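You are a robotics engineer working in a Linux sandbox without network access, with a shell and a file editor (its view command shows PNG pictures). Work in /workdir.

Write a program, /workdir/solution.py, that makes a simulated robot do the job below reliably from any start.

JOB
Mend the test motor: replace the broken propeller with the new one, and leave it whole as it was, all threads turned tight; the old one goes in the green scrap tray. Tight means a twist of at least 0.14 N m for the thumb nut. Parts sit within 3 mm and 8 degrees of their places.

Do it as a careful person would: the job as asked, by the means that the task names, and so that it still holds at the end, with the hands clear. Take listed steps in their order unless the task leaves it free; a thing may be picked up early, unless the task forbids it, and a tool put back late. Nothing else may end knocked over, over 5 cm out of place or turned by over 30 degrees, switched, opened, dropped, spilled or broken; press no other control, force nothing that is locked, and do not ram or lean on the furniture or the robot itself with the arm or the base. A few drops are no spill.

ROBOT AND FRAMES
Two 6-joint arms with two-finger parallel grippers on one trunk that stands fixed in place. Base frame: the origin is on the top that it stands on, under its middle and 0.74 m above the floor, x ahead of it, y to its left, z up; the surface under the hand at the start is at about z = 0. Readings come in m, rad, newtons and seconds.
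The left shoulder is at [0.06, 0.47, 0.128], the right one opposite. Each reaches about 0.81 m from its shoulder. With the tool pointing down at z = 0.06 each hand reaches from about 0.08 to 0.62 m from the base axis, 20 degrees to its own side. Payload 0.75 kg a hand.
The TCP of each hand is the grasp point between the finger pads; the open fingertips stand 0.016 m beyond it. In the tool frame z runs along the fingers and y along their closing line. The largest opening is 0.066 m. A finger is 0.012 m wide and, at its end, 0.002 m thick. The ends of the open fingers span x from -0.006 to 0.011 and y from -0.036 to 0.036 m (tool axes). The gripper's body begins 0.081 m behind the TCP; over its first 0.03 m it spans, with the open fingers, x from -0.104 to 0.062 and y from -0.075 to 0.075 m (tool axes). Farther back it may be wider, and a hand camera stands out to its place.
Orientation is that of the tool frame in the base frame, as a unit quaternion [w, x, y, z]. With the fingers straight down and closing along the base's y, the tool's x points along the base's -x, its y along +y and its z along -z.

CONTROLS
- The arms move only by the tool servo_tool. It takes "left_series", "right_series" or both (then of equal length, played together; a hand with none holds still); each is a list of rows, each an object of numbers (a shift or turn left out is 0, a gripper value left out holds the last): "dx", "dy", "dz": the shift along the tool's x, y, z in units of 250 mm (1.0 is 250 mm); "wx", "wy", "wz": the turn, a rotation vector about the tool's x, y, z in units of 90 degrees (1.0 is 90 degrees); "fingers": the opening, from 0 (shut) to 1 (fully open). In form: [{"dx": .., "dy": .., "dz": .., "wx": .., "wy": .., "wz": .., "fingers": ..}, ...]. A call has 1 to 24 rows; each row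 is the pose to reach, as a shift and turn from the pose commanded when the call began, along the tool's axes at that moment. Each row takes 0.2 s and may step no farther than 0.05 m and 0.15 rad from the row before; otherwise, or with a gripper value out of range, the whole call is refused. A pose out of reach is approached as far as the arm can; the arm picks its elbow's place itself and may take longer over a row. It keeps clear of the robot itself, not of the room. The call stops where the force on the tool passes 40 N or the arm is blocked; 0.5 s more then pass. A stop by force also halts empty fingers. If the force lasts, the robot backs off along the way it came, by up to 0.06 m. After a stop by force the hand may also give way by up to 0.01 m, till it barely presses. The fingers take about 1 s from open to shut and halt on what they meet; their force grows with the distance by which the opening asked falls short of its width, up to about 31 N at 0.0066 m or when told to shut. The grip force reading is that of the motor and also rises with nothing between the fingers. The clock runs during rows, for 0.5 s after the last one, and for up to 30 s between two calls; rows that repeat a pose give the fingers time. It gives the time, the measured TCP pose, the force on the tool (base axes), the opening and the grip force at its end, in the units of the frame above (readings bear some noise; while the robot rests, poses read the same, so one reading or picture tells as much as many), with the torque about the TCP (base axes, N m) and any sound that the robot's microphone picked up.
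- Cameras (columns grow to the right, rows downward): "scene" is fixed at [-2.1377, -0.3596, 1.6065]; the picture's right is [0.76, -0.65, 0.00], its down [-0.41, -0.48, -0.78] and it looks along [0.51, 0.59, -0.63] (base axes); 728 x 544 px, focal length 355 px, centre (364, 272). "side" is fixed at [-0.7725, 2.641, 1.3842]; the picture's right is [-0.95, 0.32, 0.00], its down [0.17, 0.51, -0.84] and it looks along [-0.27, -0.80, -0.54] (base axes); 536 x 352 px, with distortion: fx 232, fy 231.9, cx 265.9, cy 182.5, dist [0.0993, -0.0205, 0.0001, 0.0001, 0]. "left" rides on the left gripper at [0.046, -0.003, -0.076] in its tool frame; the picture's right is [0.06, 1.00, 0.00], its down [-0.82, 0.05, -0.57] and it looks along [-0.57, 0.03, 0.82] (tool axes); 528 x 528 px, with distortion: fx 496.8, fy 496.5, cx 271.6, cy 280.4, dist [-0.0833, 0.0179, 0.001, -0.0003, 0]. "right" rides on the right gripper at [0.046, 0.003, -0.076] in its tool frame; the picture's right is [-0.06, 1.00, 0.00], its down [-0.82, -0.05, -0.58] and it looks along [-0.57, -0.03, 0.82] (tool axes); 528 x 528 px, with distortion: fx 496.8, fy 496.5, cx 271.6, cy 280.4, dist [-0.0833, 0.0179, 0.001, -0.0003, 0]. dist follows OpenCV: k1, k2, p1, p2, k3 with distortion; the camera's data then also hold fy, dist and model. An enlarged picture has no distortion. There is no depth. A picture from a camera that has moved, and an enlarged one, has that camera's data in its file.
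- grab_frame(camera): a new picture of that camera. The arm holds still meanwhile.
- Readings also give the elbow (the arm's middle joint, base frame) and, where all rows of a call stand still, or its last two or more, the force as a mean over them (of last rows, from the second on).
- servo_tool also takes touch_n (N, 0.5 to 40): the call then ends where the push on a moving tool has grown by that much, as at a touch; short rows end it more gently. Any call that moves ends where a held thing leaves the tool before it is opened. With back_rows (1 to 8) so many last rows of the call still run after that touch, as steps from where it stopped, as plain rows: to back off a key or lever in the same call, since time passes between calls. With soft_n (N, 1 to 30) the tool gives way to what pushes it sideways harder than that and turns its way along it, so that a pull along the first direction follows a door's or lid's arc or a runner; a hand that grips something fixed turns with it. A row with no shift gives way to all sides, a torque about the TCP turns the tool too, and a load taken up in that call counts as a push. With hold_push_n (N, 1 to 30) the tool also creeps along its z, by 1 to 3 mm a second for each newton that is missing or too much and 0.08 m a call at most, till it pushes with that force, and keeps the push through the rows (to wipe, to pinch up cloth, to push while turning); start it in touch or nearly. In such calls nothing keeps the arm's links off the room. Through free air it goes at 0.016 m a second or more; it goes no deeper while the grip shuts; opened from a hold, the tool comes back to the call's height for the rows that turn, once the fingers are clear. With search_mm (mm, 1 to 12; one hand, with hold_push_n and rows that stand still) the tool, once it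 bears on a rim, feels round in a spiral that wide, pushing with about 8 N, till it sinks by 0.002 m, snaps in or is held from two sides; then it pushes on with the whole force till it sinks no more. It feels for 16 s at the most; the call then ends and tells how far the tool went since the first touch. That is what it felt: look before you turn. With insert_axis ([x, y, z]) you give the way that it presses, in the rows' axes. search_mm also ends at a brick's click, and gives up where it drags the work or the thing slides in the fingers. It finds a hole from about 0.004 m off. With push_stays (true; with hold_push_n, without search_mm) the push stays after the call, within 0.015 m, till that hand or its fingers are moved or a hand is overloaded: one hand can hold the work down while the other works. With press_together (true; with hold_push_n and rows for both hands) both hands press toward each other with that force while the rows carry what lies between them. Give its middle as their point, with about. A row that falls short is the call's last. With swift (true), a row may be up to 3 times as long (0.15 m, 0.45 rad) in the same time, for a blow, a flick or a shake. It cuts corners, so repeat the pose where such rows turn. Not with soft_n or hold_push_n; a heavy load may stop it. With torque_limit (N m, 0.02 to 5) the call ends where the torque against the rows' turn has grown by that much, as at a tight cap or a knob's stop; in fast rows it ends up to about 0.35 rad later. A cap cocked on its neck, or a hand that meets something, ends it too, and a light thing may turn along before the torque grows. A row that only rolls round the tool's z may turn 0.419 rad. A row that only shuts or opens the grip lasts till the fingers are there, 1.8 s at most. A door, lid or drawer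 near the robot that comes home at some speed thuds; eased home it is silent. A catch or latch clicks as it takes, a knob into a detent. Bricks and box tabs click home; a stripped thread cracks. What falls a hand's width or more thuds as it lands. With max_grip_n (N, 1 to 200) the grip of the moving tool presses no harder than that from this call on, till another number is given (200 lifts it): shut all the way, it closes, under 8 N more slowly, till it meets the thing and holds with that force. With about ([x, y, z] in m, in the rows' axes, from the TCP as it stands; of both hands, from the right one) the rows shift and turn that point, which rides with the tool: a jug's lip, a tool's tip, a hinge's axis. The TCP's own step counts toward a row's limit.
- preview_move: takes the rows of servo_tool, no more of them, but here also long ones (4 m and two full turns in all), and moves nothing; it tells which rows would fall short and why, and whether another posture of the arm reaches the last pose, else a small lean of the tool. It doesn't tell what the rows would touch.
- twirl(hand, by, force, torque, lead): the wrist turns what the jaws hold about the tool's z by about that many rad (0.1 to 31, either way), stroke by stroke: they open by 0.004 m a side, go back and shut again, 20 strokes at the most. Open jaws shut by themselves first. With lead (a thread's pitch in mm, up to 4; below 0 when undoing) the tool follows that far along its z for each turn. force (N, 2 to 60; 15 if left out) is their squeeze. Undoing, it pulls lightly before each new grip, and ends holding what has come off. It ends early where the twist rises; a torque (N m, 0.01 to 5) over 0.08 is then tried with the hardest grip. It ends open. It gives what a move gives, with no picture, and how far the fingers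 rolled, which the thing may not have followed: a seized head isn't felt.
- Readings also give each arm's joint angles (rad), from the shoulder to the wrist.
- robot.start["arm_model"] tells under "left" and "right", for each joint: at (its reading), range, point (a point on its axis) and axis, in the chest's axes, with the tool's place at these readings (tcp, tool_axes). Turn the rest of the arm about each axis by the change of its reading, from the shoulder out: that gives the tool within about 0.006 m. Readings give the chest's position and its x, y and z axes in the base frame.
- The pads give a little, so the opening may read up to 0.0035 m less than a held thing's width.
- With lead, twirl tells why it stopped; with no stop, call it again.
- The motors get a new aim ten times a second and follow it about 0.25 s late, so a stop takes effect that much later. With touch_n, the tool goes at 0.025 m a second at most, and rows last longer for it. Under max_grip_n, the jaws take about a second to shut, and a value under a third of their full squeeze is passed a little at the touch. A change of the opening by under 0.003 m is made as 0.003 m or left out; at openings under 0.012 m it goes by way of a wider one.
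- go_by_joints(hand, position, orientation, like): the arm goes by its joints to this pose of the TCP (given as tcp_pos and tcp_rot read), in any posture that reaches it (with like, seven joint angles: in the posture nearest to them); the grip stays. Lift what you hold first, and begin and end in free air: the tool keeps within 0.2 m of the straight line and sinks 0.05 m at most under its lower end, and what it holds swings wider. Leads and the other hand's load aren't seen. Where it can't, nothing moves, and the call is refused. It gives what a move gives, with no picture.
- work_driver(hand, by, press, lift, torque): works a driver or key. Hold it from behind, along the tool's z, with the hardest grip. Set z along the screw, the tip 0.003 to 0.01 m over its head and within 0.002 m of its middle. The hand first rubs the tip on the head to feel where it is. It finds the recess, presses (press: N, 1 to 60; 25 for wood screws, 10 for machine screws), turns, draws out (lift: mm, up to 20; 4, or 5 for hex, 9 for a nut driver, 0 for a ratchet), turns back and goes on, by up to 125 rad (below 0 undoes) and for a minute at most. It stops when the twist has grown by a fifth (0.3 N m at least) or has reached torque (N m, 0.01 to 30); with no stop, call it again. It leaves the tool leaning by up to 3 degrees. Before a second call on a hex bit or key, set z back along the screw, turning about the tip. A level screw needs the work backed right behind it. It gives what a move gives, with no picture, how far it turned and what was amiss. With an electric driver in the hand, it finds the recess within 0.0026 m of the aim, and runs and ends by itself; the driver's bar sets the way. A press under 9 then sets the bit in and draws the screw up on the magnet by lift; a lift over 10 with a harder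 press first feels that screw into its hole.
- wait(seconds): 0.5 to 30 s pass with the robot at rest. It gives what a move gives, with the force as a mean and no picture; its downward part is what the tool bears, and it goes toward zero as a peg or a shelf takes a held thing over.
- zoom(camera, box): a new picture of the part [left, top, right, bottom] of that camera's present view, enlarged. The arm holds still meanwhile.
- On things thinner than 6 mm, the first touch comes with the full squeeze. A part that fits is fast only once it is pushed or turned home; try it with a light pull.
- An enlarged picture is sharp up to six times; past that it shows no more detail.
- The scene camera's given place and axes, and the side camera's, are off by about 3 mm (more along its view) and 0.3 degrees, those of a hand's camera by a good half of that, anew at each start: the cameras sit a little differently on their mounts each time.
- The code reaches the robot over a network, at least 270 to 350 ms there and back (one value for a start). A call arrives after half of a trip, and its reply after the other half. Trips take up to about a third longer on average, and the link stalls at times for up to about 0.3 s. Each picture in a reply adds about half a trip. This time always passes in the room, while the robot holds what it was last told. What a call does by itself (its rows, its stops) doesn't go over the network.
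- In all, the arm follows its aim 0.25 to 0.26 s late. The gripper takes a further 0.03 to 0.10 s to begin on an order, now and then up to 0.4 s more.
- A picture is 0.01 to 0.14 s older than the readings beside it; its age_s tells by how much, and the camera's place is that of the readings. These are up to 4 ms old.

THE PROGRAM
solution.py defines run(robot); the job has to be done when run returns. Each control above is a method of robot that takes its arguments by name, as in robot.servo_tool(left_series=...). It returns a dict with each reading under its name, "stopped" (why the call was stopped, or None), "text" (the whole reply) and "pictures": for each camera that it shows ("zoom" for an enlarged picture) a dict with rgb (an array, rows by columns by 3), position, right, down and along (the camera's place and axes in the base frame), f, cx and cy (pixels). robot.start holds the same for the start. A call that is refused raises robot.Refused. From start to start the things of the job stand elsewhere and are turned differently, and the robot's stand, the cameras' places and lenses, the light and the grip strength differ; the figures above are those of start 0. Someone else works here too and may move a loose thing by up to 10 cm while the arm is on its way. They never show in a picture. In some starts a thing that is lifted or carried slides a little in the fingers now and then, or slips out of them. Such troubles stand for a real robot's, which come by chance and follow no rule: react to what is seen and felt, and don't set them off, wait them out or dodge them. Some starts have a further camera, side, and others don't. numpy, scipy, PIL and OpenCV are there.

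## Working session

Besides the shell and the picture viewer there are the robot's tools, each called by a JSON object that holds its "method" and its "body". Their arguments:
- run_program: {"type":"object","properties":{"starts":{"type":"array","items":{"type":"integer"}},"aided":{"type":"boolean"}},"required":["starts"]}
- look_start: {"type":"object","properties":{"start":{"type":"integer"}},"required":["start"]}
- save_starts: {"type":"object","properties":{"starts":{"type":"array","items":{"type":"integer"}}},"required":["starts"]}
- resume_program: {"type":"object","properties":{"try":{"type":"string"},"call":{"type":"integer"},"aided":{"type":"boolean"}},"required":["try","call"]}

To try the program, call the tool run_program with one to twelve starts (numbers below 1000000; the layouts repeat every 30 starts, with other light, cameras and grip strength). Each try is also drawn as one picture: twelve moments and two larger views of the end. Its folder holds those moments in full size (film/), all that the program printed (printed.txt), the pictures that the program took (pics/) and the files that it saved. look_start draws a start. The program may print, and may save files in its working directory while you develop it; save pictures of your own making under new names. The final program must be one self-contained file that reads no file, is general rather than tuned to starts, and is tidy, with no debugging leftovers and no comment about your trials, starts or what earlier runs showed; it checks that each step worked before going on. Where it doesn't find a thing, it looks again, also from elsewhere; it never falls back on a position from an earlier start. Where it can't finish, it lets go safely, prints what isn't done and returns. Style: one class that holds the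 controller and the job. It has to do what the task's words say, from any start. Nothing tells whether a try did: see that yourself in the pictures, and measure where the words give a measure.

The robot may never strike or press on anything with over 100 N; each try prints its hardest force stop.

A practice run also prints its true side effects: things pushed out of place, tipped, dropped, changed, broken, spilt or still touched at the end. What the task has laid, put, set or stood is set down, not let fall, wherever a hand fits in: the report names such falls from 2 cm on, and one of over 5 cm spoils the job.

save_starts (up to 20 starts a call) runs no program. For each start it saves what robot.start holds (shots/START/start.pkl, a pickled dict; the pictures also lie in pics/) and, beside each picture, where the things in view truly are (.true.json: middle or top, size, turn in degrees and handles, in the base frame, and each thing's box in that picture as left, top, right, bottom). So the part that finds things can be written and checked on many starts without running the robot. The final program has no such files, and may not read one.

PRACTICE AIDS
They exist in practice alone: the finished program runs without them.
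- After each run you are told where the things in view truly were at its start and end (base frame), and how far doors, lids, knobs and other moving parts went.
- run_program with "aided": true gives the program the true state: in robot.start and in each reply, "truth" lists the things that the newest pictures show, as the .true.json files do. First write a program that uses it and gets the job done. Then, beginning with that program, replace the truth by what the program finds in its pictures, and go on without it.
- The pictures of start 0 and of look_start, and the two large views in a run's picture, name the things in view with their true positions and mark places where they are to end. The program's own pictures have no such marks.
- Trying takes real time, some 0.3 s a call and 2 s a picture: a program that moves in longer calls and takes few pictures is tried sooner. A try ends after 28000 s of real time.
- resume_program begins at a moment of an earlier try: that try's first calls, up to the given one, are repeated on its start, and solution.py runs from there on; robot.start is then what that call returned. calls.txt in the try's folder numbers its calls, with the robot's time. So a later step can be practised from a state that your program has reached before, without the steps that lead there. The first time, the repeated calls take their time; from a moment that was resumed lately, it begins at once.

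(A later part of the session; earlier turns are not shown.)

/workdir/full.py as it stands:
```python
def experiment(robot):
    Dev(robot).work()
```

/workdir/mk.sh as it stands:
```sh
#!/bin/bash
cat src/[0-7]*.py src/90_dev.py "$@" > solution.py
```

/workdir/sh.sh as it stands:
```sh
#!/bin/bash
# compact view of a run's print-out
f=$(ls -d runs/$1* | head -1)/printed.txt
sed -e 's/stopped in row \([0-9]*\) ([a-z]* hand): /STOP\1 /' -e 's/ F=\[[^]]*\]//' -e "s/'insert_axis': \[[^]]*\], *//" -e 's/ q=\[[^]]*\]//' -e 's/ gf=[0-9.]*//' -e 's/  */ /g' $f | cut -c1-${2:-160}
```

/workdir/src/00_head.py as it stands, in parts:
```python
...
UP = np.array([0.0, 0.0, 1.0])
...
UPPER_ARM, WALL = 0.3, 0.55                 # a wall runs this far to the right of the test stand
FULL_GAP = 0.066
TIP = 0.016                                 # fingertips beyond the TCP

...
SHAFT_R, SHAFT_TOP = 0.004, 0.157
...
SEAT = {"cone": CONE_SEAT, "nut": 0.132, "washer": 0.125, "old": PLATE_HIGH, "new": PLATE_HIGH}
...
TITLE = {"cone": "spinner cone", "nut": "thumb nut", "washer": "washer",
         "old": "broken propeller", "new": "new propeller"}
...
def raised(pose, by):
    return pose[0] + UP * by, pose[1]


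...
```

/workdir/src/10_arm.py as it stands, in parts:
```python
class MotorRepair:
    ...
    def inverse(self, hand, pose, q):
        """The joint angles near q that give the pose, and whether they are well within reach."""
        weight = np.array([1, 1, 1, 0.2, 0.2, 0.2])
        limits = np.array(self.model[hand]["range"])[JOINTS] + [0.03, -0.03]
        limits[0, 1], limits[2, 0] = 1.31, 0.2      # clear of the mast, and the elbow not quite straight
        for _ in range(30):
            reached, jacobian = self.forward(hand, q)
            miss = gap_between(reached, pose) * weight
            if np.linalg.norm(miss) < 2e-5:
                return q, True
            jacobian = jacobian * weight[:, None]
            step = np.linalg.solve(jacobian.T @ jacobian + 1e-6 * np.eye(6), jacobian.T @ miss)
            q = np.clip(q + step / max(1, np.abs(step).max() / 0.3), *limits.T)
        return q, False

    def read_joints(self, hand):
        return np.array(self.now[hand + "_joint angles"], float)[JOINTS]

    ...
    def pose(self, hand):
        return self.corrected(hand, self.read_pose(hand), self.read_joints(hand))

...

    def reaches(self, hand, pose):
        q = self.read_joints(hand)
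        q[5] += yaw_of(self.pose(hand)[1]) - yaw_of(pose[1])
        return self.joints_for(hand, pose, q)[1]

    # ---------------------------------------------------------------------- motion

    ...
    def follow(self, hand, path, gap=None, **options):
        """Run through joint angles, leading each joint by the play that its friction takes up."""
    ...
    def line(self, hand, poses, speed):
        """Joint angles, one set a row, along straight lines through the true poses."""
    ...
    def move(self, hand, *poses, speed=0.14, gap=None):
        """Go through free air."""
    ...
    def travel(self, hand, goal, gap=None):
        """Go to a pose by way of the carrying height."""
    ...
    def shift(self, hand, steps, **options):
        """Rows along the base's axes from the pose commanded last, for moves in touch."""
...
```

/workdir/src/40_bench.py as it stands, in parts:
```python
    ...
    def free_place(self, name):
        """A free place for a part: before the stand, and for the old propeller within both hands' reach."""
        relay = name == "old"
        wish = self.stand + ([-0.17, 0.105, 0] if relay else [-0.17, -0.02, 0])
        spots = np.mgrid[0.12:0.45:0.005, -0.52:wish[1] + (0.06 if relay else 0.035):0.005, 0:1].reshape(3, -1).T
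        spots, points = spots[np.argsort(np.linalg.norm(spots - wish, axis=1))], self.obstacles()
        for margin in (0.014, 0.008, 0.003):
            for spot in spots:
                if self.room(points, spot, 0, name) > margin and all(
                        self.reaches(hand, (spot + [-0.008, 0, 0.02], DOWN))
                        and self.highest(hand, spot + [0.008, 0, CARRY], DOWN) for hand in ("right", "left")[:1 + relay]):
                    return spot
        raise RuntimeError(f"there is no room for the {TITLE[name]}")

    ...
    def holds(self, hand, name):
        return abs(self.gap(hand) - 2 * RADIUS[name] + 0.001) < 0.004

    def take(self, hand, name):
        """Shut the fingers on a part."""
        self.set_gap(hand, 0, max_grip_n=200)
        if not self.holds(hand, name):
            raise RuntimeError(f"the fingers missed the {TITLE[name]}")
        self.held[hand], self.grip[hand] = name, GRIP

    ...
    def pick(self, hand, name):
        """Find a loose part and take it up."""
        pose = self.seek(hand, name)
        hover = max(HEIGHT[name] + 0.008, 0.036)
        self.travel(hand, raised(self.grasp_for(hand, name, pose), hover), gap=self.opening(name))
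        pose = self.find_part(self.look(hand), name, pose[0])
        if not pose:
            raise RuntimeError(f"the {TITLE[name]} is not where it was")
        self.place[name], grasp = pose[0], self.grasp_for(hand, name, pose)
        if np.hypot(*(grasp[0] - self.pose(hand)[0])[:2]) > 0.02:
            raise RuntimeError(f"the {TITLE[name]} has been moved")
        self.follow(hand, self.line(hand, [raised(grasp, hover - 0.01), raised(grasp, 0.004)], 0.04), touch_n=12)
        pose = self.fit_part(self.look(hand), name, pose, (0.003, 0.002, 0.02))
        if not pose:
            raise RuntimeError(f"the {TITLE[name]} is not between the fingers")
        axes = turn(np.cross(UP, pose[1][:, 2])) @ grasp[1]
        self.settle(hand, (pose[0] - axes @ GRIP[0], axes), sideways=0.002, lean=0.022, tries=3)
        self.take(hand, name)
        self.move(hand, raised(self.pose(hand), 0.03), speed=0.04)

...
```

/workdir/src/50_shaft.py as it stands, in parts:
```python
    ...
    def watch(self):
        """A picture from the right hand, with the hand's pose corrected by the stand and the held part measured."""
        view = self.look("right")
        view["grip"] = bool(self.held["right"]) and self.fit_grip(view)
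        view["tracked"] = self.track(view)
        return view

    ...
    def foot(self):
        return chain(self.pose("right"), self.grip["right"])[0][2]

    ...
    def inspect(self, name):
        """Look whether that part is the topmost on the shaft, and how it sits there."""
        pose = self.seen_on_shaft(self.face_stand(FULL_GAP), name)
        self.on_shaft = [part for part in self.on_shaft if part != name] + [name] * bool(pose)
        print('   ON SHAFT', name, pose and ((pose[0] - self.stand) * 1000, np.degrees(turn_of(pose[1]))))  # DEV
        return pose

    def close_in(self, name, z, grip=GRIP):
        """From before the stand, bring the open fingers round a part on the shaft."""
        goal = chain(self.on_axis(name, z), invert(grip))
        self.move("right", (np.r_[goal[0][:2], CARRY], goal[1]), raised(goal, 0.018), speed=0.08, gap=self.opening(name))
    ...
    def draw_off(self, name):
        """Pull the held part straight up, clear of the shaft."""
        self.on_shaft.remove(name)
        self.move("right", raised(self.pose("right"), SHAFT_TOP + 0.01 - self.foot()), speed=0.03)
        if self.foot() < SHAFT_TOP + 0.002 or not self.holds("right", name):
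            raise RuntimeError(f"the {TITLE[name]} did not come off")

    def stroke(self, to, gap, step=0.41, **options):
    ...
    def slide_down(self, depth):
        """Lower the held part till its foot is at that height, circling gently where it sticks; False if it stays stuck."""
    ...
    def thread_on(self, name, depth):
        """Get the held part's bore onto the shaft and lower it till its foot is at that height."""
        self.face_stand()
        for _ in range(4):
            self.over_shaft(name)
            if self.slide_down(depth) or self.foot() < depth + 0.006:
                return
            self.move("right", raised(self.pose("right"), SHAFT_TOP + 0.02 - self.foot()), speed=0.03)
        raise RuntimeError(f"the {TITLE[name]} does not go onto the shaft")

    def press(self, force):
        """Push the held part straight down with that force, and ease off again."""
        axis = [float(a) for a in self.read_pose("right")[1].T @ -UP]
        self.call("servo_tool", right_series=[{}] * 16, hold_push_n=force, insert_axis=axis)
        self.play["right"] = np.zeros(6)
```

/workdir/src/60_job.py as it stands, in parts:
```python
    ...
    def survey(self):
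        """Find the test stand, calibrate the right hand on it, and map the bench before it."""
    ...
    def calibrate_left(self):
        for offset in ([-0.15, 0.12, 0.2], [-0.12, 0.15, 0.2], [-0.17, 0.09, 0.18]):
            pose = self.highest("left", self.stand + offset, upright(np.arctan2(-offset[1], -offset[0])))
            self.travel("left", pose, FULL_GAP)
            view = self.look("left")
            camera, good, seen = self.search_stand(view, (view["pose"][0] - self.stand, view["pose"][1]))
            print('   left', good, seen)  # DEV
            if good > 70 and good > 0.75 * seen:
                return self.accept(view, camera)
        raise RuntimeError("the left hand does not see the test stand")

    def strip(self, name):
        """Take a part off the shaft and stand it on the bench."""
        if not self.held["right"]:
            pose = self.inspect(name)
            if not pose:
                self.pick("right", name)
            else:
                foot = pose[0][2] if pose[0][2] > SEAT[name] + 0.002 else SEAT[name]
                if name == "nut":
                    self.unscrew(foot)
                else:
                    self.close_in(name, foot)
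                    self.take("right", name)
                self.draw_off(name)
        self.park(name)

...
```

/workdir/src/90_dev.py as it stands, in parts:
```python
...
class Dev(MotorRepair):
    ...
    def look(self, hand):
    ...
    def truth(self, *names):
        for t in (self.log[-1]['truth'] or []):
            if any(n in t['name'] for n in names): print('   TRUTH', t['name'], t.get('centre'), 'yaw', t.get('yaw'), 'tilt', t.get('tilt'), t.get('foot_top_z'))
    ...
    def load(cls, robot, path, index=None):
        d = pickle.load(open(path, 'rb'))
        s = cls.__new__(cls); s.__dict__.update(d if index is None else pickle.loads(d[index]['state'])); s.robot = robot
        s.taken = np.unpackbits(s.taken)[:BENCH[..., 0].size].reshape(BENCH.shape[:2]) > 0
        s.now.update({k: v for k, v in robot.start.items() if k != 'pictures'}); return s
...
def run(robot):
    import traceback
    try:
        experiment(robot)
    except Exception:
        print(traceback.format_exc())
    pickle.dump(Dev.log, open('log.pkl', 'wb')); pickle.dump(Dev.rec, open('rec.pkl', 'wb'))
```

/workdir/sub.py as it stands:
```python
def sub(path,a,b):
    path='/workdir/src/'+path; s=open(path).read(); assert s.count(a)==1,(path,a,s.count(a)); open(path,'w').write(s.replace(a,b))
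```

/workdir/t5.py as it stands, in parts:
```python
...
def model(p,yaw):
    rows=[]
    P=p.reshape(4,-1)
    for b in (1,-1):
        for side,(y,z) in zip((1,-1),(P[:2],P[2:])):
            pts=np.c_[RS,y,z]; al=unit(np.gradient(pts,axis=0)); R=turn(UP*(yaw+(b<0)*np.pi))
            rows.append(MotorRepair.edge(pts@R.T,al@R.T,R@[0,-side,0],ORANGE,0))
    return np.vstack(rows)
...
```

View /workdir/runs/027_start1/film.png

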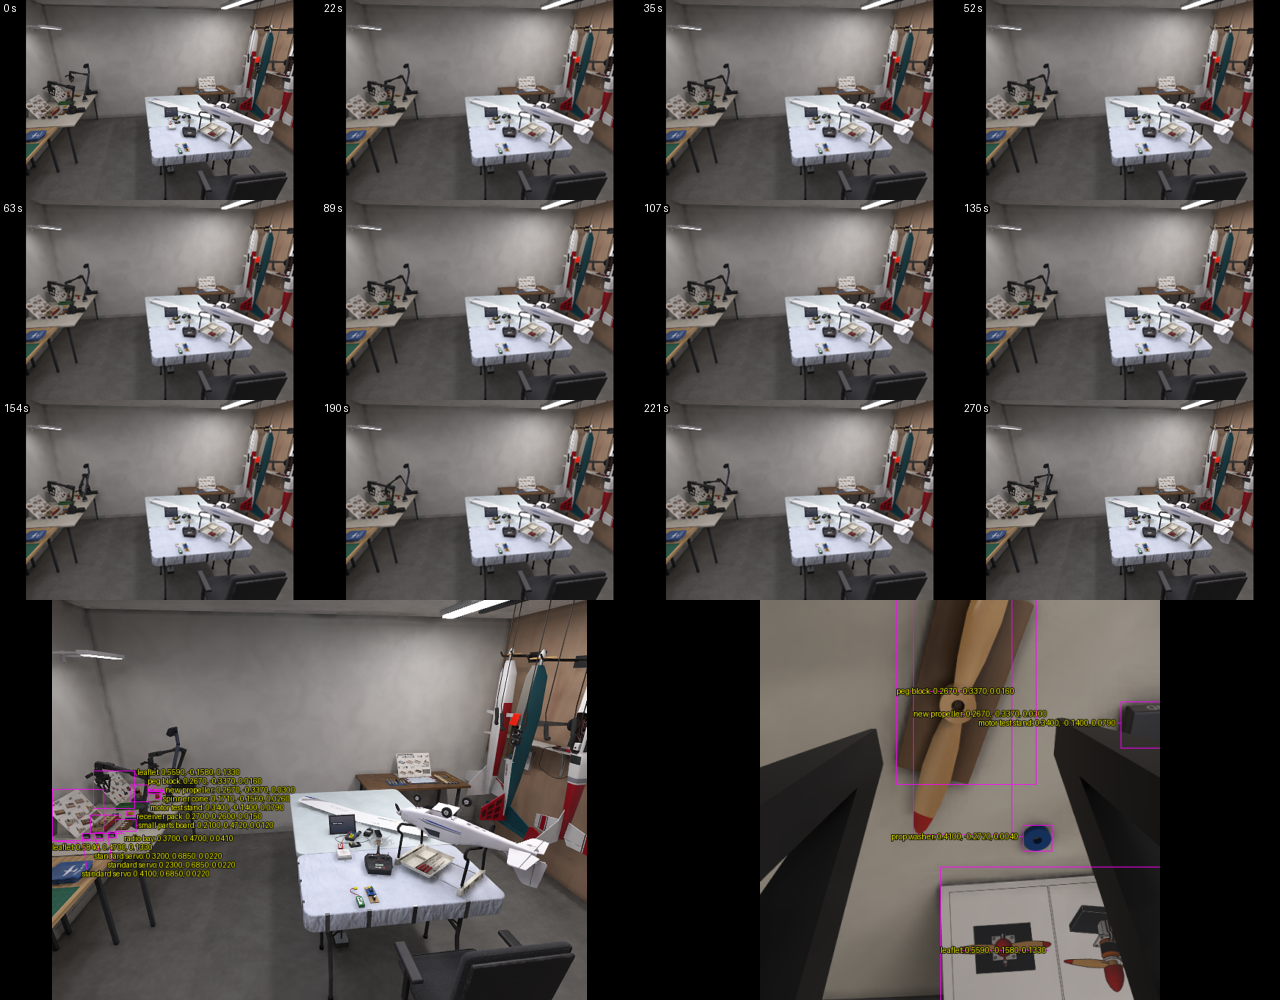

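```bash
cd /workdir; cat > /tmp/ed.py <<'EOF'
from sub import sub
sub('50_shaft.py','''        self.on_shaft.remove(name)
        self.move("right", raised(self.pose("right"), SHAFT_TOP + 0.01 - self.foot()), speed=0.03)
        if self.foot() < SHAFT_TOP + 0.002 or not self.holds("right", name):
            raise RuntimeError(f"the {TITLE[name]} did not come off")
''','''        self.on_shaft = [part for part in self.on_shaft if part != name]
        for _ in range(4):
            self.follow("right", self.line("right", [raised(self.pose("right"), SHAFT_TOP + 0.013 - self.foot())], 0.03))
            if self.foot() > SHAFT_TOP + 0.004 and self.holds("right", name):
                return
        raise RuntimeError(f"the {TITLE[name]} did not come off")
''')
sub('50_shaft.py','''            self.move("right", raised(self.pose("right"), SHAFT_TOP + 0.02 - self.foot()), speed=0.03)
''','''            self.draw_off(name)
''')
sub('10_arm.py','''    def reaches(self, hand, pose):
        q = self.read_joints(hand)
''','''    def reaches(self, hand, pose):
        ahead, aside = np.abs(pose[0] - self.model[hand]["point"][0])[:2]
        if np.arctan2(aside, ahead) > SWING + 0.03:
            return False
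        q = self.read_joints(hand)
''')
sub('10_arm.py','''limits[0, 1], limits[2, 0] = 1.31, 0.2      # clear of the mast, and the elbow not quite straight''','''limits[0, 1], limits[2, 0] = SWING, 0.2     # the elbow is never quite straight''')
sub('00_head.py','''FULL_GAP = 0.066
''','''SWING = 1.31                                # a shoulder turned farther inward brings the arm to the mast
FULL_GAP = 0.066
''')
sub('40_bench.py','''np.mgrid[0.12:0.45:0.005, -0.52:wish[1] + (0.06 if relay else 0.035):0.005, 0:1]''','''np.mgrid[0.12:0.45:0.008, -0.52:wish[1] + (0.06 if relay else 0.035):0.008, 0:1]''')
sub('40_bench.py','''[-0.17, 0.105, 0] if relay else [-0.17, -0.02, 0]''','''[-0.17, 0.105, 0] if relay else [-0.145, -0.02, 0]''')
sub('60_job.py','''            self.travel("left", pose, FULL_GAP)
            view = self.look("left")
''','''            if not pose:
                continue
            self.travel("left", pose, FULL_GAP)
            view = self.look("left")
''')
sub('60_job.py','''([-0.15, 0.12, 0.2], [-0.12, 0.15, 0.2], [-0.17, 0.09, 0.18])''','''([-0.15, 0.12, 0.2], [-0.12, 0.15, 0.2], [-0.09, 0.17, 0.2], [-0.17, 0.09, 0.18])''')
sub('90_dev.py','''    import traceback
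    try:
        experiment(robot)
    except Exception:
        print(traceback.format_exc())
''','''    import traceback, contextlib
    with open('trace.txt', 'w') as f, contextlib.redirect_stdout(f):
        try:
            experiment(robot)
        except Exception:
            print('!' + ' < '.join(f'{x.name}:{x.lineno}' for x in traceback.extract_tb(__import__('sys').exc_info()[2])[:1:-1]), traceback.format_exc().strip().split('\\n')[-1])
    print(''.join(l for l in open('trace.txt') if l[0] not in '# M')[-900:])
''')
EOF
PYTHONPATH=. python /tmp/ed.py; sed -i 's/printed.txt/trace.txt/' sh.sh; ./mk.sh full.py; python - <<'EOF'
import pickle
d=pickle.load(open('/workdir/shots/1/start.pkl','rb')); print(d['arm_model']['left']['point'][:2], d['arm_model']['right']['point'][:2])
EOF
```

```text
[[0.06, 0.47, -0.048], [0.06, 0.47, 0.0]] [[0.06, -0.47, -0.048], [0.06, -0.47, 0.0]]
```

{"method": "run_program", "body": {"starts": [0,1,8], "aided": true}}

```text
start 0: the program ran to its end; ended at 539 s after 245 calls; force stops 0; side effects: ms nut is still touched; picture: runs/028_start0/film.png
truly, at the start (base frame, m): drive plate middle [0.39, -0.04, 0.111], turned -90.0 degrees; new propeller middle [0.262, -0.224, 0.03], turned 34.0 degrees; spinner cone middle [0.39, -0.04, 0.154], turned -90.0 degrees; broken propeller middle [0.39, -0.033, 0.119], turned -90.0 degrees; scrap top [0.35, 0.19, 0.004], turned -90.0 degrees; peg block middle [0.262, -0.224, 0.016], turned 34.0 degrees; green scrap tray middle [0.35, 0.19, 0.018], turned -90.0 degrees; motor test stand middle [0.39, -0.04, 0.079], turned -90.0 degrees; receiver pack middle [0.32, 0.36, 0.015], turned -86.0 degrees; leaflet middle [0.609, -0.009, 0.133], turned -92.0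 degrees; radio receiver middle [0.44, 0.36, 0.01], turned -93.0 degrees
truly, at the end (base frame, m): drive plate middle [0.389, -0.043, 0.113], turned -105.0 degrees; new propeller middle [0.389, -0.044, 0.121], turned -105.0 degrees; thumb nut middle [0.389, -0.044, 0.141], turned -129.0 degrees; spinner cone middle [0.243, -0.062, 0.026], turned -77.0 degrees; broken propeller middle [0.346, 0.193, 0.01], turned 0.0 degrees; scrap top [0.35, 0.19, 0.004], turned -90.0 degrees; motor test stand middle [0.389, -0.042, 0.081], turned -90.0 degrees; leaflet middle [0.609, -0.009, 0.133], turned -92.0 degrees; green scrap tray middle [0.35, 0.19, 0.018], turned -90.0 degrees; receiver pack middle [0.32, 0.36, 0.015], turned -86.0 degrees; peg block middle [0.261, -0.226, 0.016], turned 34.0 degrees; clamp bar middle [0.26, 0.49, 0.022], turned -90.0 degrees; radio receiver middle [0.44, 0.36, 0.01], turned -93.0 degrees; small parts board middle [0.26, 0.572, 0.012], turned -90.0 degrees; radio bay middle [0.42, 0.57, 0.041], turned -90.0 degrees
!stroke:1000 < screw_on:1041 < build:1174 < work:1191 RuntimeError: the fingers are not on the thumb nut

start 1: the program ran to its end; ended at 632 s after 259 calls; force stops 0; side effects: none; picture: runs/028_start1/film.png
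truly, at the start (base frame, m): new propeller middle [0.267, -0.337, 0.03], turned -21.0 degrees; spinner cone middle [0.34, -0.14, 0.154], turned -90.0 degrees; broken propeller middle [0.34, -0.133, 0.119], turned -90.0 degrees; radio bay middle [0.37, 0.47, 0.041], turned -90.0 degrees; peg block middle [0.267, -0.337, 0.016], turned -21.0 degrees; clamp bar middle [0.21, 0.39, 0.022], turned -90.0 degrees; small parts board middle [0.21, 0.472, 0.012], turned -90.0 degrees; motor test stand middle [0.34, -0.14, 0.079], turned -90.0 degrees; leaflet middle [0.584, 0.47, 0.133], turned -90.0 degrees; standard servo middle [0.32, 0.685, 0.022], turned -93.0 degrees; receiver pack middle [0.27, 0.26, 0.015], turned -86.0 degrees; standard servo middle [0.23, 0.685, 0.022], turned -86.0 degrees; leaflet middle [0.559, -0.158, 0.133], turned -90.0 degrees; standard servo middle [0.41, 0.685, 0.022], turned -88.0 degrees; radio receiver middle [0.39, 0.26, 0.01], turned -93.0 degrees
truly, at the end (base frame, m): drive plate middle [0.34, -0.14, 0.111], turned -90.0 degrees; new propeller middle [0.34, -0.14, 0.119], turned -90.0 degrees; spinner cone middle [0.34, -0.14, 0.156], turned -96.0 degrees; broken propeller middle [0.293, 0.088, 0.01], turned 0.0 degrees; scrap top [0.3, 0.09, 0.004], turned -90.0 degrees; motor test stand middle [0.34, -0.14, 0.079], turned -90.0 degrees; clamp bar middle [0.21, 0.39, 0.022], turned -90.0 degrees; receiver pack middle [0.27, 0.26, 0.015], turned -86.0 degrees; peg block middle [0.264, -0.339, 0.016], turned -21.0 degrees; leaflet middle [0.559, -0.158, 0.133], turned -90.0 degrees; green scrap tray middle [0.3, 0.09, 0.018], turned -90.0 degrees; small parts board middle [0.21, 0.472, 0.012], turned -90.0 degrees; radio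 receiver middle [0.39, 0.26, 0.01], turned -93.0 degrees; radio bay middle [0.37, 0.47, 0.041], turned -90.0 degrees; leaflet middle [0.584, 0.47, 0.133], turned -90.0 degrees; standard servo middle [0.23, 0.685, 0.022], turned -86.0 degrees

start 8: the program ran to its end; ended at 679 s after 310 calls; force stops 0; side effects: none; picture: runs/028_start8/film.png
truly, at the start (base frame, m): drive plate middle [0.39, -0.09, 0.111], turned -90.0 degrees; new propeller middle [0.239, -0.251, 0.03], turned -28.0 degrees; spinner cone middle [0.39, -0.09, 0.154], turned -90.0 degrees; broken propeller middle [0.39, -0.083, 0.119], turned -90.0 degrees; scrap top [0.35, 0.14, 0.004], turned -90.0 degrees; green scrap tray middle [0.35, 0.14, 0.018], turned -90.0 degrees; peg block middle [0.239, -0.251, 0.016], turned -28.0 degrees; motor test stand middle [0.39, -0.09, 0.079], turned -90.0 degrees; receiver pack middle [0.32, 0.31, 0.015], turned -86.0 degrees; leaflet middle [0.605, -0.153, 0.133], turned -92.0 degrees; radio receiver middle [0.44, 0.31, 0.01], turned -93.0 degrees
truly, at the end (base frame, m): drive plate middle [0.39, -0.09, 0.111], turned -92.0 degrees; new propeller middle [0.39, -0.09, 0.119], turned -90.0 degrees; spinner cone middle [0.39, -0.09, 0.156], turned -87.0 degrees; broken propeller middle [0.348, 0.14, 0.01], turned 0.0 degrees; scrap top [0.35, 0.14, 0.004], turned -90.0 degrees; motor test stand middle [0.39, -0.09, 0.079], turned -90.0 degrees; peg block middle [0.237, -0.253, 0.016], turned -28.0 degrees; receiver pack middle [0.32, 0.31, 0.015], turned -86.0 degrees; clamp bar middle [0.26, 0.44, 0.022], turned -90.0 degrees; leaflet middle [0.605, -0.153, 0.133], turned -92.0 degrees; green scrap tray middle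 [0.35, 0.14, 0.018], turned -90.0 degrees; small parts board middle [0.26, 0.523, 0.012], turned -90.0 degrees; radio receiver middle [0.44, 0.31, 0.01], turned -93.0 degrees; radio bay middle [0.42, 0.52, 0.041], turned -90.0 degrees
```

```bash
cd /workdir; ./sh.sh 028_start1 170 | sed -n '/^#19[0-9] /,$p' | grep -v "fit_part\|^#[0-9]* look" | cut -c1-175 | sed -e 's/NUT (array(\(\[[^]]*\]\)).*/NUT \1/' | grep -v "^ \[" | tail -105
```

```text
#190 [450] servo r18 p=[ 6.4 2.6 176.8] r=[ 1.3 -2.3 -0.4] Tz=0.02 gap=24.8 j7=0.855 
#191 [455] servo r18 p=[ 7.4 3.3 176.5] r=[ 1.3 -2.4 -0.6] Tz=-0.04 gap=24.8 j7=0.857 
#192 [459] servo r18 p=[ 9.5 3.7 176.4] r=[ 1.5 -2.6 -0.8] Tz=0.02 gap=24.8 j7=0.859 
#193 [464] servo r18 p=[ 3.7 1.1 162.9] r=[-0.6 -0.7 -0.7] Tz=-0.03 gap=24.8 j7=0.862 
#194 [466] servo r5 p=[ 3.3 0.6 159.2] r=[-0.1 -1.1 -0.6] Tz=-0.02 gap=24.8 j7=0.86 
#195 [470] servo r10 p=[ 6.4 3. 156.8] r=[ 2.8 0. -151.3] Tz=-0.03 gap=39.8 j7=-2.791 
 track 85 90 [-0.73 -0.29 0.78 0.13 -0.84 0.66]
#197 [472] servo r2 p=[ 1.4 -3.6 155.6] r=[ -0. -0.3 -150.8] Tz=-0.03 gap=39.8 j7=-2.806 
#198 [473] servo r2 p=[ -0.2 -1.1 157.8] r=[ -1. 0.7 -150.5] Tz=-0.04 gap=39.8 j7=-2.813 
 NUT [ 0.33, -0.14, 0.14]
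 TRUTH thumb nut [0.34, -0.14, 0.146] yaw 109.0 tilt 0 [0.14, 0.152]
#199 [481] servo r15 {'max_grip_n': 12, 'torque_limit': 0.08} p=[ 1.3 -0.6 157.1] r=[ -0.4 1.3 -111.4] Tz=0.08 gap=25.5 j7=2.784 
#200 [485] servo r15 p=[ 1.9 -1. 157.3] r=[ -0.7 0.9 -153. ] Tz=-0.06 gap=40.5 j7=-2.773 
 track 77 80 [ 0.2 -0.17 -0.57 -0.01 0.06 -0.24]
#202 [487] servo r2 p=[ 0.4 -0.5 156.8] r=[ -1.3 1.2 -152.7] Tz=-0.02 gap=40.5 j7=-2.782 
 NUT [ 0.33, -0.14, 0.14]
 TRUTH thumb nut [0.34, -0.14, 0.145] yaw 143.0 tilt 0 [0.139, 0.151]
#203 [494] servo r15 {'max_grip_n': 12, 'torque_limit': 0.08} p=[ 1.2 -0.8 155.7] r=[ -0.7 1.4 -112. ] Tz=0.09 gap=25.8 j7=2.787 
#204 [498] servo r15 p=[ 1.7 -0.4 155.5] r=[ -1.1 1.4 -152.6] Tz=-0.04 gap=39.8 j7=-2.786 
 track 75 79 [-0.13 0.05 0.11 0.01 -0.01 0.03]
 NUT [ 0.33, -0.14, 0.14]
 TRUTH thumb nut [0.34, -0.14, 0.144] yaw -179.0 tilt 0 [0.138, 0.15]
#206 [504] servo r15 {'max_grip_n': 12, 'torque_limit': 0.08} p=[ 1.3 -0.1 155.1] r=[ -0.5 1.5 -111.9] Tz=0.09 gap=25.8 j7=2.787 
#207 [510] servo r15 p=[ 1.3 -0.4 154.2] r=[ -1.1 1.4 -152.8] Tz=-0.04 gap=40.1 j7=-2.782 
 track 74 78 [-0.05 0.05 -0.2 -0.04 0. 0.04]
 NUT [ 0.33, -0.14, 0.14]
 TRUTH thumb nut [0.34, -0.14, 0.143] yaw -140.0 tilt 0 [0.137, 0.149]
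#209 [516] servo r15 {'max_grip_n': 12, 'torque_limit': 0.08} p=[ 1.4 -0.3 153.5] r=[ -0.4 1.5 -111.3] Tz=0.07 gap=26.2 j7=2.777 
#210 [520] servo r15 p=[ 1.2 -0.2 153.2] r=[ -1.3 1.3 -153. ] Tz=-0.07 gap=40.5 j7=-2.779 
 track 73 78 [ 0.33 -0.23 0. 0.02 0.03 -0.11]
 NUT [ 0.33, -0.14, 0.14]
 TRUTH thumb nut [0.34, -0.14, 0.141] yaw -99.0 tilt 0 [0.135, 0.147]
#212 [528] servo r15 {'max_grip_n': 12, 'torque_limit': 0.08} p=[ 1.5 -0.3 152.6] r=[ -0.6 1.5 -111.7] Tz=0.09 gap=26.5 j7=2.782 
#213 [532] servo r15 p=[ 1.9 0.3 152.2] r=[ -1.1 1.5 -153.1] Tz=-0.05 gap=40.5 j7=-2.78 
 track 73 78 [-0.07 0.25 0.1 -0.01 -0. 0.07]
#215 [535] servo r2 p=[ 1.6 0.1 151.9] r=[ -1.2 1.6 -152.6] Tz=-0.01 gap=40.5 j7=-2.787 
 NUT [ 0.33, -0.14, 0.13]
 TRUTH thumb nut [0.34, -0.14, 0.14] yaw -56.0 tilt 0 [0.134, 0.146]
#216 [542] servo r15 {'max_grip_n': 12, 'torque_limit': 0.08} p=[ 1.5 -0.1 151.4] r=[ -0.5 1.6 -111.7] Tz=0.08 gap=25.2 j7=2.78 
#217 [546] servo r15 p=[ 0.5 -0.6 150.4] r=[ -1.9 1.4 -153.5] Tz=-0.01 gap=40.1 j7=-2.773 
 track 71 77 [ 0.03 -0.02 0.07 0.02 0.02 0.01]
 NUT [ 0.33, -0.14, 0.13]
 TRUTH thumb nut [0.34, -0.14, 0.139] yaw -4.0 tilt 0 [0.133, 0.145]
#219 [553] servo r15 {'max_grip_n': 12, 'torque_limit': 0.08} p=[ 2.3 -0.1 150.1] r=[ 0.7 1.3 -24.1] Tz=-0.24 gap=25.5 j7=1.25 STOP12 the torque grew by the amount asked;
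#220 [554] servo r3 p=[ 2.1 0.1 150.2] r=[ 1.2 1.1 19.3] Tz=-0.03 gap=40.5 j7=0.492 
 track 67 70 [-0.69 0.58 0.62 -0.23 0.66 0.05]
#222 [556] servo r2 p=[ -0.2 1.2 154.7] r=[ 0.4 -0.8 19.7] Tz=0.06 gap=40.5 j7=0.513 
#223 [558] servo r2 p=[ -0.9 0.5 152.3] r=[ 0.4 -0.7 19.7] Tz=0.03 gap=40.5 j7=0.513 
 NUT [ 0.33, -0.14, 0.13]
 TRUTH thumb nut [0.34, -0.14, 0.138] yaw 118.0 tilt 0 [0.132, 0.144]
#224 [563] servo r13 {'max_grip_n': 200, 'torque_limit': 0.2} p=[ -1.5 0.3 152.6] r=[ 0. -1. -0.4] Tz=-0.16 gap=24.8 j7=0.871 STOP9 the torque grew by the amount asked; t
#225 [564] servo r2 p=[ -2. 0.2 152.5] r=[-0.2 -0.8 20.9] Tz=-0.08 gap=39.8 j7=0.499 
 track 76 79 [ 0.54 0.1 0.14 -0.02 0.17 -0.06]
 NUT [ 0.33, -0.14, 0.13]
 TRUTH thumb nut [0.34, -0.14, 0.138] yaw 108.0 tilt 0 [0.132, 0.144]
#227 [567] servo r13 {'max_grip_n': 200, 'torque_limit': 0.2} p=[ -2. -0.2 152.8] r=[-0.2 -0.6 19. ] Tz=-0.14 gap=25.8 j7=0.532 STOP4 the torque grew by the amount asked;
#228 [569] servo r2 p=[ -1.7 -0.9 152.6] r=[-0.4 -0.6 19.2] Tz=-0.02 gap=47.6 j7=0.529 
#229 [570] servo r4 p=[ -1.7 -0.4 181.4] r=[-1. 0.1 19.8] Tz=-0.01 gap=47.6 j7=0.517 
#230 [573] servo r6 p=[-47.9 0.5 200.6] r=[ 0.6 -0.3 -0.3] Tz=0.07 gap=65.6 j7=0.949 
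 track 112 114 [1.39 0.25 1.07 0.24 0.36 0.02]
 ON SHAFT nut (array([ -0.7 , 0.13, 133.5 ]), array([0.02, 0. , 0. ]))
 TRUTH new propeller [0.34, -0.14, 0.119] yaw -90.0 tilt 0 [0.113, 0.125]
 TRUTH prop washer [0.34, -0.14, 0.129] yaw -126.0 tilt 0 [0.125, 0.132]
 TRUTH thumb nut [0.34, -0.14, 0.138] yaw 106.0 tilt 0 [0.132, 0.144]
 TRUTH spinner cone [0.194, -0.157, 0.026] yaw -97.0 tilt 0 [0.0, 0.052]
 TRUTH motor test stand [0.34, -0.14, 0.079] yaw -90.0 tilt 0 [0.0, 0.157]
#232 [576] servo r10 p=[-195. -18.8 200.4] r=[ 0.3 -0.7 0.1] Tz=-0.01 gap=65.6 j7=1.307 
#234 [580] servo r10 p=[-144.2 -19.3 76.1] r=[-0.6 0.4 0.1] Tz=0.05 gap=62.6 j7=1.154 
#236 [584] servo r7 {'touch_n': 12} p=[-143. -18.1 23.5] r=[ 0.4 -0. -0. ] Tz=-0.05 gap=62.6 j7=1.157 
#238 [586] servo r2 p=[-142.3 -18.2 19.7] r=[ 0.8 -0.5 -0.1] Tz=0.02 gap=62.6 j7=1.162 
#239 [588] servo r2 {'max_grip_n': 200} p=[-141.5 -18. 19.5] r=[ 1. -0.6 -0.1] Tz=-0.02 gap=40.5 j7=1.164 
#240 [590] servo r4 p=[-142.8 -21.9 48.1] r=[ 0.6 -0.5 -0.2] Tz=0.02 gap=40.5 j7=1.164 
#241 [593] servo r11 p=[-51.1 1.6 192.7] r=[0. 0.6 0.2] Tz=-0.03 gap=40.5 j7=0.949 
 grip True cone [ 3.64 -0.34 17.92] lean [-0.22 0.68] yaw -0.0
 TRUTH spinner cone [0.285, -0.139, 0.199] yaw -97.0 tilt 1 [0.173, 0.225]
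 track 29 29 [-1.07 0.03 -0.8 0.01 -0.42 0.05]
#243 [596] servo r4 p=[ 3.2 0.7 186.6] r=[ 0.2 0.1 -0. ] Tz=-0.05 gap=40.5 j7=0.848 
 grip True cone [ 3.59 -0.32 17.81] lean [-0.01 0.64] yaw 0.0
 TRUTH spinner cone [0.34, -0.14, 0.193] yaw -97.0 tilt 1 [0.167, 0.22]
 track 44 50 [ 0.29 -0.11 -0.08 -0.14 0.16 -0.44]
#245 [599] servo r7 p=[ 5.8 2.5 171.2] r=[ 0.7 -0.3 -0.3] Tz=-0.04 gap=40.5 j7=0.846 
#246 [600] servo r2 p=[ 5.4 2.1 165.6] r=[ 0.7 -0.3 -0.3] Tz=-0.05 gap=40.5 j7=0.846 
#247 [602] servo r2 p=[ 5.7 2.3 160. ] r=[ 0.7 -0.3 -0.3] Tz=-0.04 gap=40.5 j7=0.845 
#248 [603] servo r2 p=[ 5.4 1.7 155.4] r=[ 0.6 -0.3 -0.3] Tz=-0.05 gap=40.5 j7=0.845 
#249 [604] servo r2 p=[ 5.6 1.9 155.5] r=[ 0.9 -0.5 -0.3] Tz=-0.03 gap=40.5 j7=0.845 
#250 [609] servo r18 p=[ 5.7 2.1 155.5] r=[ 1.1 -0.7 -0.2] Tz=0.02 gap=40.5 j7=0.843 
#251 [613] servo r18 p=[ 6.5 2.6 155.5] r=[ 1.1 -0.6 -0.4] Tz=0.02 gap=40.5 j7=0.845 
#252 [618] servo r18 p=[ 4.6 1. 148.7] r=[ 0.1 0.4 -0.5] Tz=0.02 gap=40.5 j7=0.846 
 grip True cone [ 3.52 -0.33 17.68] lean [1.42 0.52] yaw 0.0
 TRUTH spinner cone [0.341, -0.14, 0.156] yaw -97.0 tilt 1 [0.13, 0.182]
 track 64 67 [-0.11 0.23 -0.22 0. -0.05 0.06]
MARK cone_on call 253
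#254 [623] servo r16 {'hold_push_n': 15, 'insert_axis': [-0.03041799684302495, -0.013761838219867146, 0.9994425232482698]} p=[ 4.4 1.2 148.2] r=[ 1. -0.4 -0.4] Tz=0.01 ga
#255 [626] servo r2 p=[ 3.5 0.3 148.7] r=[ 0.9 -0.3 -0.4] Tz=0.0 gap=63.6 j7=0.846 
#256 [628] servo r4 p=[ 3.3 0.1 173.1] r=[-0. 0.5 -0.3] Tz=-0.01 gap=63.6 j7=0.845 
#257 [629] servo r2 p=[ 4.5 0.5 186.2] r=[ 0.3 -0. -0.3] Tz=0.01 gap=63.6 j7=0.845 
#258 [631] servo r6 p=[-47.7 1.6 199.2] r=[ 0.6 -0.7 -0.2] Tz=0.07 gap=63.6 j7=0.946 
 track 161 174 [-1.47 -0.92 -0.95 0.35 -0.51 0.24]
 ON SHAFT cone (array([ -0. , 0.04, 129.22]), array([ 0.06, -0.11, 0. ]))
 TRUTH new propeller [0.34, -0.14, 0.119] yaw -90.0 tilt 0 [0.113, 0.125]
 TRUTH spinner cone [0.34, -0.14, 0.156] yaw -96.0 tilt 0 [0.13, 0.181]
 TRUTH motor test stand [0.34, -0.14, 0.079] yaw -90.0 tilt 0 [0.0, 0.157]
 TRUTH standard servo [0.23, 0.685, 0.022] yaw -86.0 tilt 0 [0.0, 0.045]
```

```bash
cd /workdir; grep "hold_push" runs/028_start[18]/trace.txt | cut -c150-; ./sh.sh 028_start0 170 | sed -n '/^#19[0-9] /,$p' | grep -v "fit_part\|^#[0-9]* look" | cut -c1-150 | sed -e 's/NUT (array(\(\[[^]]*\]\)).*/NUT \1/' | grep -v "^ \[" | tail -75
```

```text
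p=[  4.4   1.2 148.2] r=[ 1.  -0.4 -0.4] F=[-2.1, -3.3, 16.4] q=[ 844  267 1488   33 1376] Tz=0.01 gap=40.5 gf=32.5 j7=0.846 
p=[  2.8   0.9 149. ] r=[ 0.9 -2.3  0. ] F=[0.2, -2.1, 16.7] q=[ 844  509 1107  -16 1513] Tz=-0.01 gap=40.8 gf=33.2 j7=0.85 
 TRUTH new propeller [0.39, -0.04, 0.119] yaw -90.0 tilt 0 [0.113, 0.125]
 TRUTH prop washer [0.39, -0.04, 0.129] yaw -90.0 tilt 0 [0.125, 0.132]
 TRUTH spinner cone [0.243, -0.062, 0.026] yaw -77.0 tilt 0 [0.0, 0.052]
 TRUTH motor test stand [0.39, -0.04, 0.079] yaw -90.0 tilt 0 [0.0, 0.157]
#193 [404] servo r10 p=[-216.7 -25.2 201. ] r=[ 0.2 -0.6 0.1] Tz=0.09 gap=66.0 j7=1.293 
#195 [409] servo r9 p=[-202.6 -21.2 57.3] r=[0.2 0.2 0.2] Tz=0.07 gap=48.0 j7=1.258 
#197 [412] servo r5 {'touch_n': 12} p=[-199.7 -23.2 19.7] r=[-0.1 0. -0.1] Tz=-0.07 gap=48.0 j7=1.262 
#199 [414] servo r2 {'max_grip_n': 200} p=[-199.3 -24. 19. ] r=[-0.2 -0.1 -0.1] Tz=-0.04 gap=24.7 j7=1.262 
#200 [416] servo r4 p=[-200.8 -28.3 46.5] r=[-0.7 0.2 0. ] Tz=-0.02 gap=24.7 j7=1.257 
#201 [420] servo r15 p=[-50. 0.1 194.1] r=[0.3 0.4 0.2] Tz=-0.05 gap=24.7 j7=0.979 
 grip True nut [ 2.16 -0.34 17.86] lean [-1.5 0.01] yaw -0.0
 TRUTH thumb nut [0.337, -0.04, 0.18] yaw 108.0 tilt 0 [0.174, 0.187]
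 track 45 45 [-2.34 -0.36 -1.03 0.08 -0.58 0.05]
#203 [422] servo r4 p=[ 1. 2.5 188.6] r=[-0.4 -0.5 0.1] Tz=-0.04 gap=24.7 j7=0.902 
 grip True nut [ 1.98 -0.42 18.18] lean [-1.3 0.49] yaw 0.0
 TRUTH thumb nut [0.39, -0.038, 0.175] yaw 108.0 tilt 0 [0.169, 0.181]
 track 58 59 [ 1.88 0.95 0.1 -0.15 0.38 -0.4 ]
#205 [424] servo r2 p=[ 2.7 3.3 177.8] r=[-1.3 0.5 -0.4] Tz=-0.04 gap=24.7 j7=0.902 
#206 [426] servo r2 p=[ 1.5 -0.2 196.6] r=[ 1. -1.4 0.3] Tz=-0.05 gap=24.7 j7=0.89 
#207 [427] servo r2 p=[ 2. 0.4 189.2] r=[ 0.4 -0.9 -0.2] Tz=0.06 gap=24.7 j7=0.899 
#208 [430] servo r8 p=[ 2.2 0.3 163.8] r=[-0.1 -0.6 -0.3] Tz=0.06 gap=24.7 j7=0.901 
#209 [431] servo r5 p=[ 2.1 0.5 159. ] r=[ 0.9 -1.2 -0.3] Tz=-0.01 gap=24.7 j7=0.901 
#210 [435] servo r11 p=[ 2.2 -0.1 154.6] r=[ 1.4 0.4 -149.3] Tz=-0.08 gap=39.6 j7=-2.782 
 track 77 82 [-1.63 -0.55 0.07 0.24 -0.29 0.53]
#212 [437] servo r2 p=[ 0.2 -1. 157.5] r=[ 1.7 0.8 -148. ] Tz=-0.06 gap=39.6 j7=-2.794 
 NUT [ 0.38, -0.04, 0.14]
 TRUTH thumb nut [0.39, -0.04, 0.146] yaw 108.0 tilt 0 [0.14, 0.152]
#213 [444] servo r15 {'max_grip_n': 12, 'torque_limit': 0.08} p=[ -0.3 0.1 158.1] r=[ 1.9 0.3 -107.5] Tz=0.07 gap=25.2 j7=2.784 
#214 [449] servo r15 p=[ 0.9 0.3 162.7] r=[ 2.5 1.4 -149.3] Tz=-0.05 gap=40.3 j7=-2.772 
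 track 77 85 [-0.31 -0.38 0.21 0.02 0.07 0.06]
#216 [451] servo r2 p=[ 0.1 -1.1 150.7] r=[ -0.6 -0.9 -148.7] Tz=0.03 gap=40.3 j7=-2.782 
#217 [452] servo r2 p=[ -0.2 -1.3 155. ] r=[ -0.6 -0.9 -148.7] Tz=0.0 gap=40.3 j7=-2.782 
#218 [453] servo r2 p=[ 0.3 0.8 156.2] r=[ -0.2 -0.1 -148.8] Tz=0.06 gap=40.3 j7=-2.779 
 NUT [ 0.38, -0.04, 0.14]
 TRUTH thumb nut [0.39, -0.04, 0.146] yaw 146.0 tilt 0 [0.14, 0.152]
#219 [458] servo r15 {'max_grip_n': 12, 'torque_limit': 0.08} p=[ -0.1 0.5 155.1] r=[ -0.5 0.4 -107.9] Tz=0.06 gap=25.2 j7=2.791 
#220 [462] servo r15 p=[ 0.9 0.4 152.7] r=[ -0.4 -0. -149.4] Tz=0.0 gap=40.3 j7=-2.772 
 track 78 83 [-0.02 0.23 -0.11 0.08 -0.1 -0.14]
#222 [464] servo r2 p=[ -0. -0.5 153.1] r=[ -0.9 -0.4 -149. ] Tz=-0.06 gap=40.3 j7=-2.78 
#223 [466] servo r2 p=[ -0.3 0.2 160. ] r=[ -0.6 0.2 -149. ] Tz=-0.06 gap=40.3 j7=-2.78 
 NUT [ 0.38, -0.04, 0.14]
 TRUTH thumb nut [0.39, -0.04, 0.145] yaw -178.0 tilt 0 [0.139, 0.151]
#224 [472] servo r15 {'max_grip_n': 12, 'torque_limit': 0.08} p=[ -0.2 1. 159.8] r=[ -0.2 0.4 -108.2] Tz=0.08 gap=25.2 j7=2.793 
#225 [476] servo r15 p=[ -0.2 -0.2 158.9] r=[ -0.6 -0.2 -149. ] Tz=-0.05 gap=40.3 j7=-2.779 
 track 71 78 [-0.21 -0.12 -0.14 -0.09 0. 0.02]
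 NUT [ 0.38, -0.04, 0.14]
 TRUTH thumb nut [0.39, -0.04, 0.143] yaw -140.0 tilt 0 [0.137, 0.149]
#227 [484] servo r15 {'max_grip_n': 12, 'torque_limit': 0.08} p=[ -0.4 -0.2 158. ] r=[ -0.7 0.1 -107. ] Tz=0.04 gap=25.9 j7=2.772 
#228 [488] servo r15 p=[ 0.5 0.2 158.5] r=[ -0.5 -0. -149.6] Tz=-0.05 gap=39.8 j7=-2.77 
 track 75 80 [ 0.45 -0.03 0.06 0.01 0.06 0.07]
#230 [490] servo r2 p=[ 0.4 0.7 152.8] r=[ -0.9 0.1 -148.8] Tz=-0.07 gap=39.8 j7=-2.782 
 NUT [ 0.38, -0.04, 0.14]
 TRUTH thumb nut [0.39, -0.04, 0.142] yaw -100.0 tilt 0 [0.136, 0.148]
#231 [496] servo r15 {'max_grip_n': 12, 'torque_limit': 0.08} p=[ -0.3 -0.3 151.9] r=[ -1.3 0.2 -107.7] Tz=0.04 gap=26.2 j7=2.782 
#232 [500] servo r15 p=[ 0.6 -0.2 151.8] r=[ -1.3 -0.2 -149.3] Tz=-0.06 gap=40.3 j7=-2.775 
 track 77 82 [-0.19 -0.07 0.05 0. -0.03 -0.06]
 NUT [ 0.38, -0.04, 0.14]
 TRUTH thumb nut [0.39, -0.04, 0.141] yaw -59.0 tilt 0 [0.135, 0.147]
#234 [509] servo r15 {'max_grip_n': 12, 'torque_limit': 0.08} p=[ -0.1 0.4 150.7] r=[ -1. 0.3 -107.5] Tz=0.07 gap=26.4 j7=2.78 
#235 [513] servo r15 p=[ 0.8 0.1 149.6] r=[ -1.1 -0.2 -148.9] Tz=-0.04 gap=40.3 j7=-2.782 
 track 79 83 [ 0.03 0.34 -0.27 -0.04 -0.01 0.03]
#237 [515] servo r2 p=[ -0.4 -1.3 148.5] r=[ -1.8 -0.8 -148.7] Tz=-0.06 gap=40.3 j7=-2.784 
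#238 [516] servo r2 p=[ -0.5 -0.3 154. ] r=[ -1.4 -0.3 -148.4] Tz=-0.03 gap=40.3 j7=-2.789 
 NUT [ 0.38, -0.04, 0.13]
 TRUTH thumb nut [0.39, -0.04, 0.14] yaw -17.0 tilt 0 [0.134, 0.146]
#239 [522] servo r15 {'max_grip_n': 12, 'torque_limit': 0.08} p=[ 0.1 1. 155.4] r=[ -0.5 0.4 -108.1] Tz=0.08 gap=25.2 j7=2.791 
#240 [527] servo r15 p=[ -0.9 0.1 156.4] r=[ -1.2 0.1 -149.1] Tz=-0.02 gap=40.3 j7=-2.777 
 track 74 80 [-0.05 -0.68 0.22 -0.04 0.12 -0.08]
#242 [529] servo r2 p=[ 2.1 0.7 155.8] r=[ -0.1 0.2 -148.7] Tz=0.01 gap=40.3 j7=-2.787 
#243 [530] servo r2 p=[ 0.7 0.5 155. ] r=[ -0.6 0.3 -148.6] Tz=0.06 gap=40.3 j7=-2.787 
#244 [532] servo r2 p=[ -0.5 1. 153.7] r=[ -1.2 0.4 -148.6] Tz=0.05 gap=40.3 j7=-2.786 
 NUT [ 0.38, -0.04, 0.13]
 TRUTH thumb nut [0.39, -0.04, 0.139] yaw 35.0 tilt 0 [0.133, 0.145]
#245 [539] servo r15 {'max_grip_n': 12, 'torque_limit': 0.08} p=[ -1.1 11.4 153.5] r=[ 2.2 1.8 -100.2] Tz=-0.06 gap=0.0 j7=2.663 STOP15 the held thing
!stroke:1000 < screw_on:1041 < build:1174 < work:1191 RuntimeError: the fingers are not on the thumb nut
```

```bash
cd /workdir; cat > x13.py <<'EOF'
def experiment(robot):
    j=Dev(robot); h='right'
    j.survey(); j.inspect('cone'); j.truth('cone'); j.close_in('cone',SEAT['cone']); j.take(h,'cone'); j.watch()
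    for k in range(14):
        j.shift(h,[UP*0.003]*3)
        if k%2 or j.foot()>0.132: j.look(h); j.truth('cone')
        if j.foot()>0.136: break
    j.slide_down(SEAT['cone']); j.watch()
    for f in (10,15,20,25,30):
        j.press(f); j.look(h); j.truth('cone','stand')
    for k in range(14):
        j.shift(h,[UP*0.003]*3)
        if k%2 or j.foot()>0.132: j.look(h); j.truth('cone')
        if j.foot()>0.136: break
EOF
./mk.sh x13.py
```

```text
(no output)
```

{"method": "run_program", "body": {"starts": [1], "aided": true}}

```text
start 1: the program ran to its end; ended at 94 s after 59 calls; force stops 0; side effects: ms broken is still touched; ms spinner is still touched; picture: runs/029_start1/film.png
truly, at the start (base frame, m): new propeller middle [0.267, -0.337, 0.03], turned -21.0 degrees; spinner cone middle [0.34, -0.14, 0.154], turned -90.0 degrees; broken propeller middle [0.34, -0.133, 0.119], turned -90.0 degrees; radio bay middle [0.37, 0.47, 0.041], turned -90.0 degrees; peg block middle [0.267, -0.337, 0.016], turned -21.0 degrees; clamp bar middle [0.21, 0.39, 0.022], turned -90.0 degrees; small parts board middle [0.21, 0.472, 0.012], turned -90.0 degrees; motor test stand middle [0.34, -0.14, 0.079], turned -90.0 degrees; leaflet middle [0.584, 0.47, 0.133], turned -90.0 degrees; standard servo middle [0.32, 0.685, 0.022], turned -93.0 degrees; receiver pack middle [0.27, 0.26, 0.015], turned -86.0 degrees; standard servo middle [0.23, 0.685, 0.022], turned -86.0 degrees; leaflet middle [0.559, -0.158, 0.133], turned -90.0 degrees; standard servo middle [0.41, 0.685, 0.022], turned -88.0 degrees; radio receiver middle [0.39, 0.26, 0.01], turned -93.0 degrees
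truly, at the end (base frame, m): drive plate middle [0.338, -0.143, 0.111], turned -90.0 degrees; new propeller middle [0.267, -0.337, 0.03], turned -21.0 degrees; spinner cone middle [0.337, -0.143, 0.155], turned -91.0 degrees; broken propeller middle [0.338, -0.137, 0.119], turned -90.0 degrees; motor test stand middle [0.338, -0.143, 0.079], turned -90.0 degrees; leaflet middle [0.559, -0.158, 0.133], turned -90.0 degrees; peg block middle [0.267, -0.337, 0.016], turned -21.0 degrees; green scrap tray middle [0.3, 0.09, 0.018], turned -90.0 degrees; radio bay middle [0.37, 0.47, 0.041], turned -90.0 degrees; clamp bar middle [0.21, 0.39, 0.022], turned -90.0 degrees; small parts board middle [0.21, 0.472, 0.012], turned -90.0 degrees; leaflet middle [0.584, 0.47, 0.133], turned -90.0 degrees; standard servo middle [0.32, 0.685, 0.022], turned -93.0 degrees; receiver pack middle [0.27, 0.26, 0.015], turned -86.0 degrees; standard servo middle [0.23, 0.685, 0.022], turned -86.0 degrees; standard servo middle [0.41, 0.685, 0.022], turned -88.0 degrees
```

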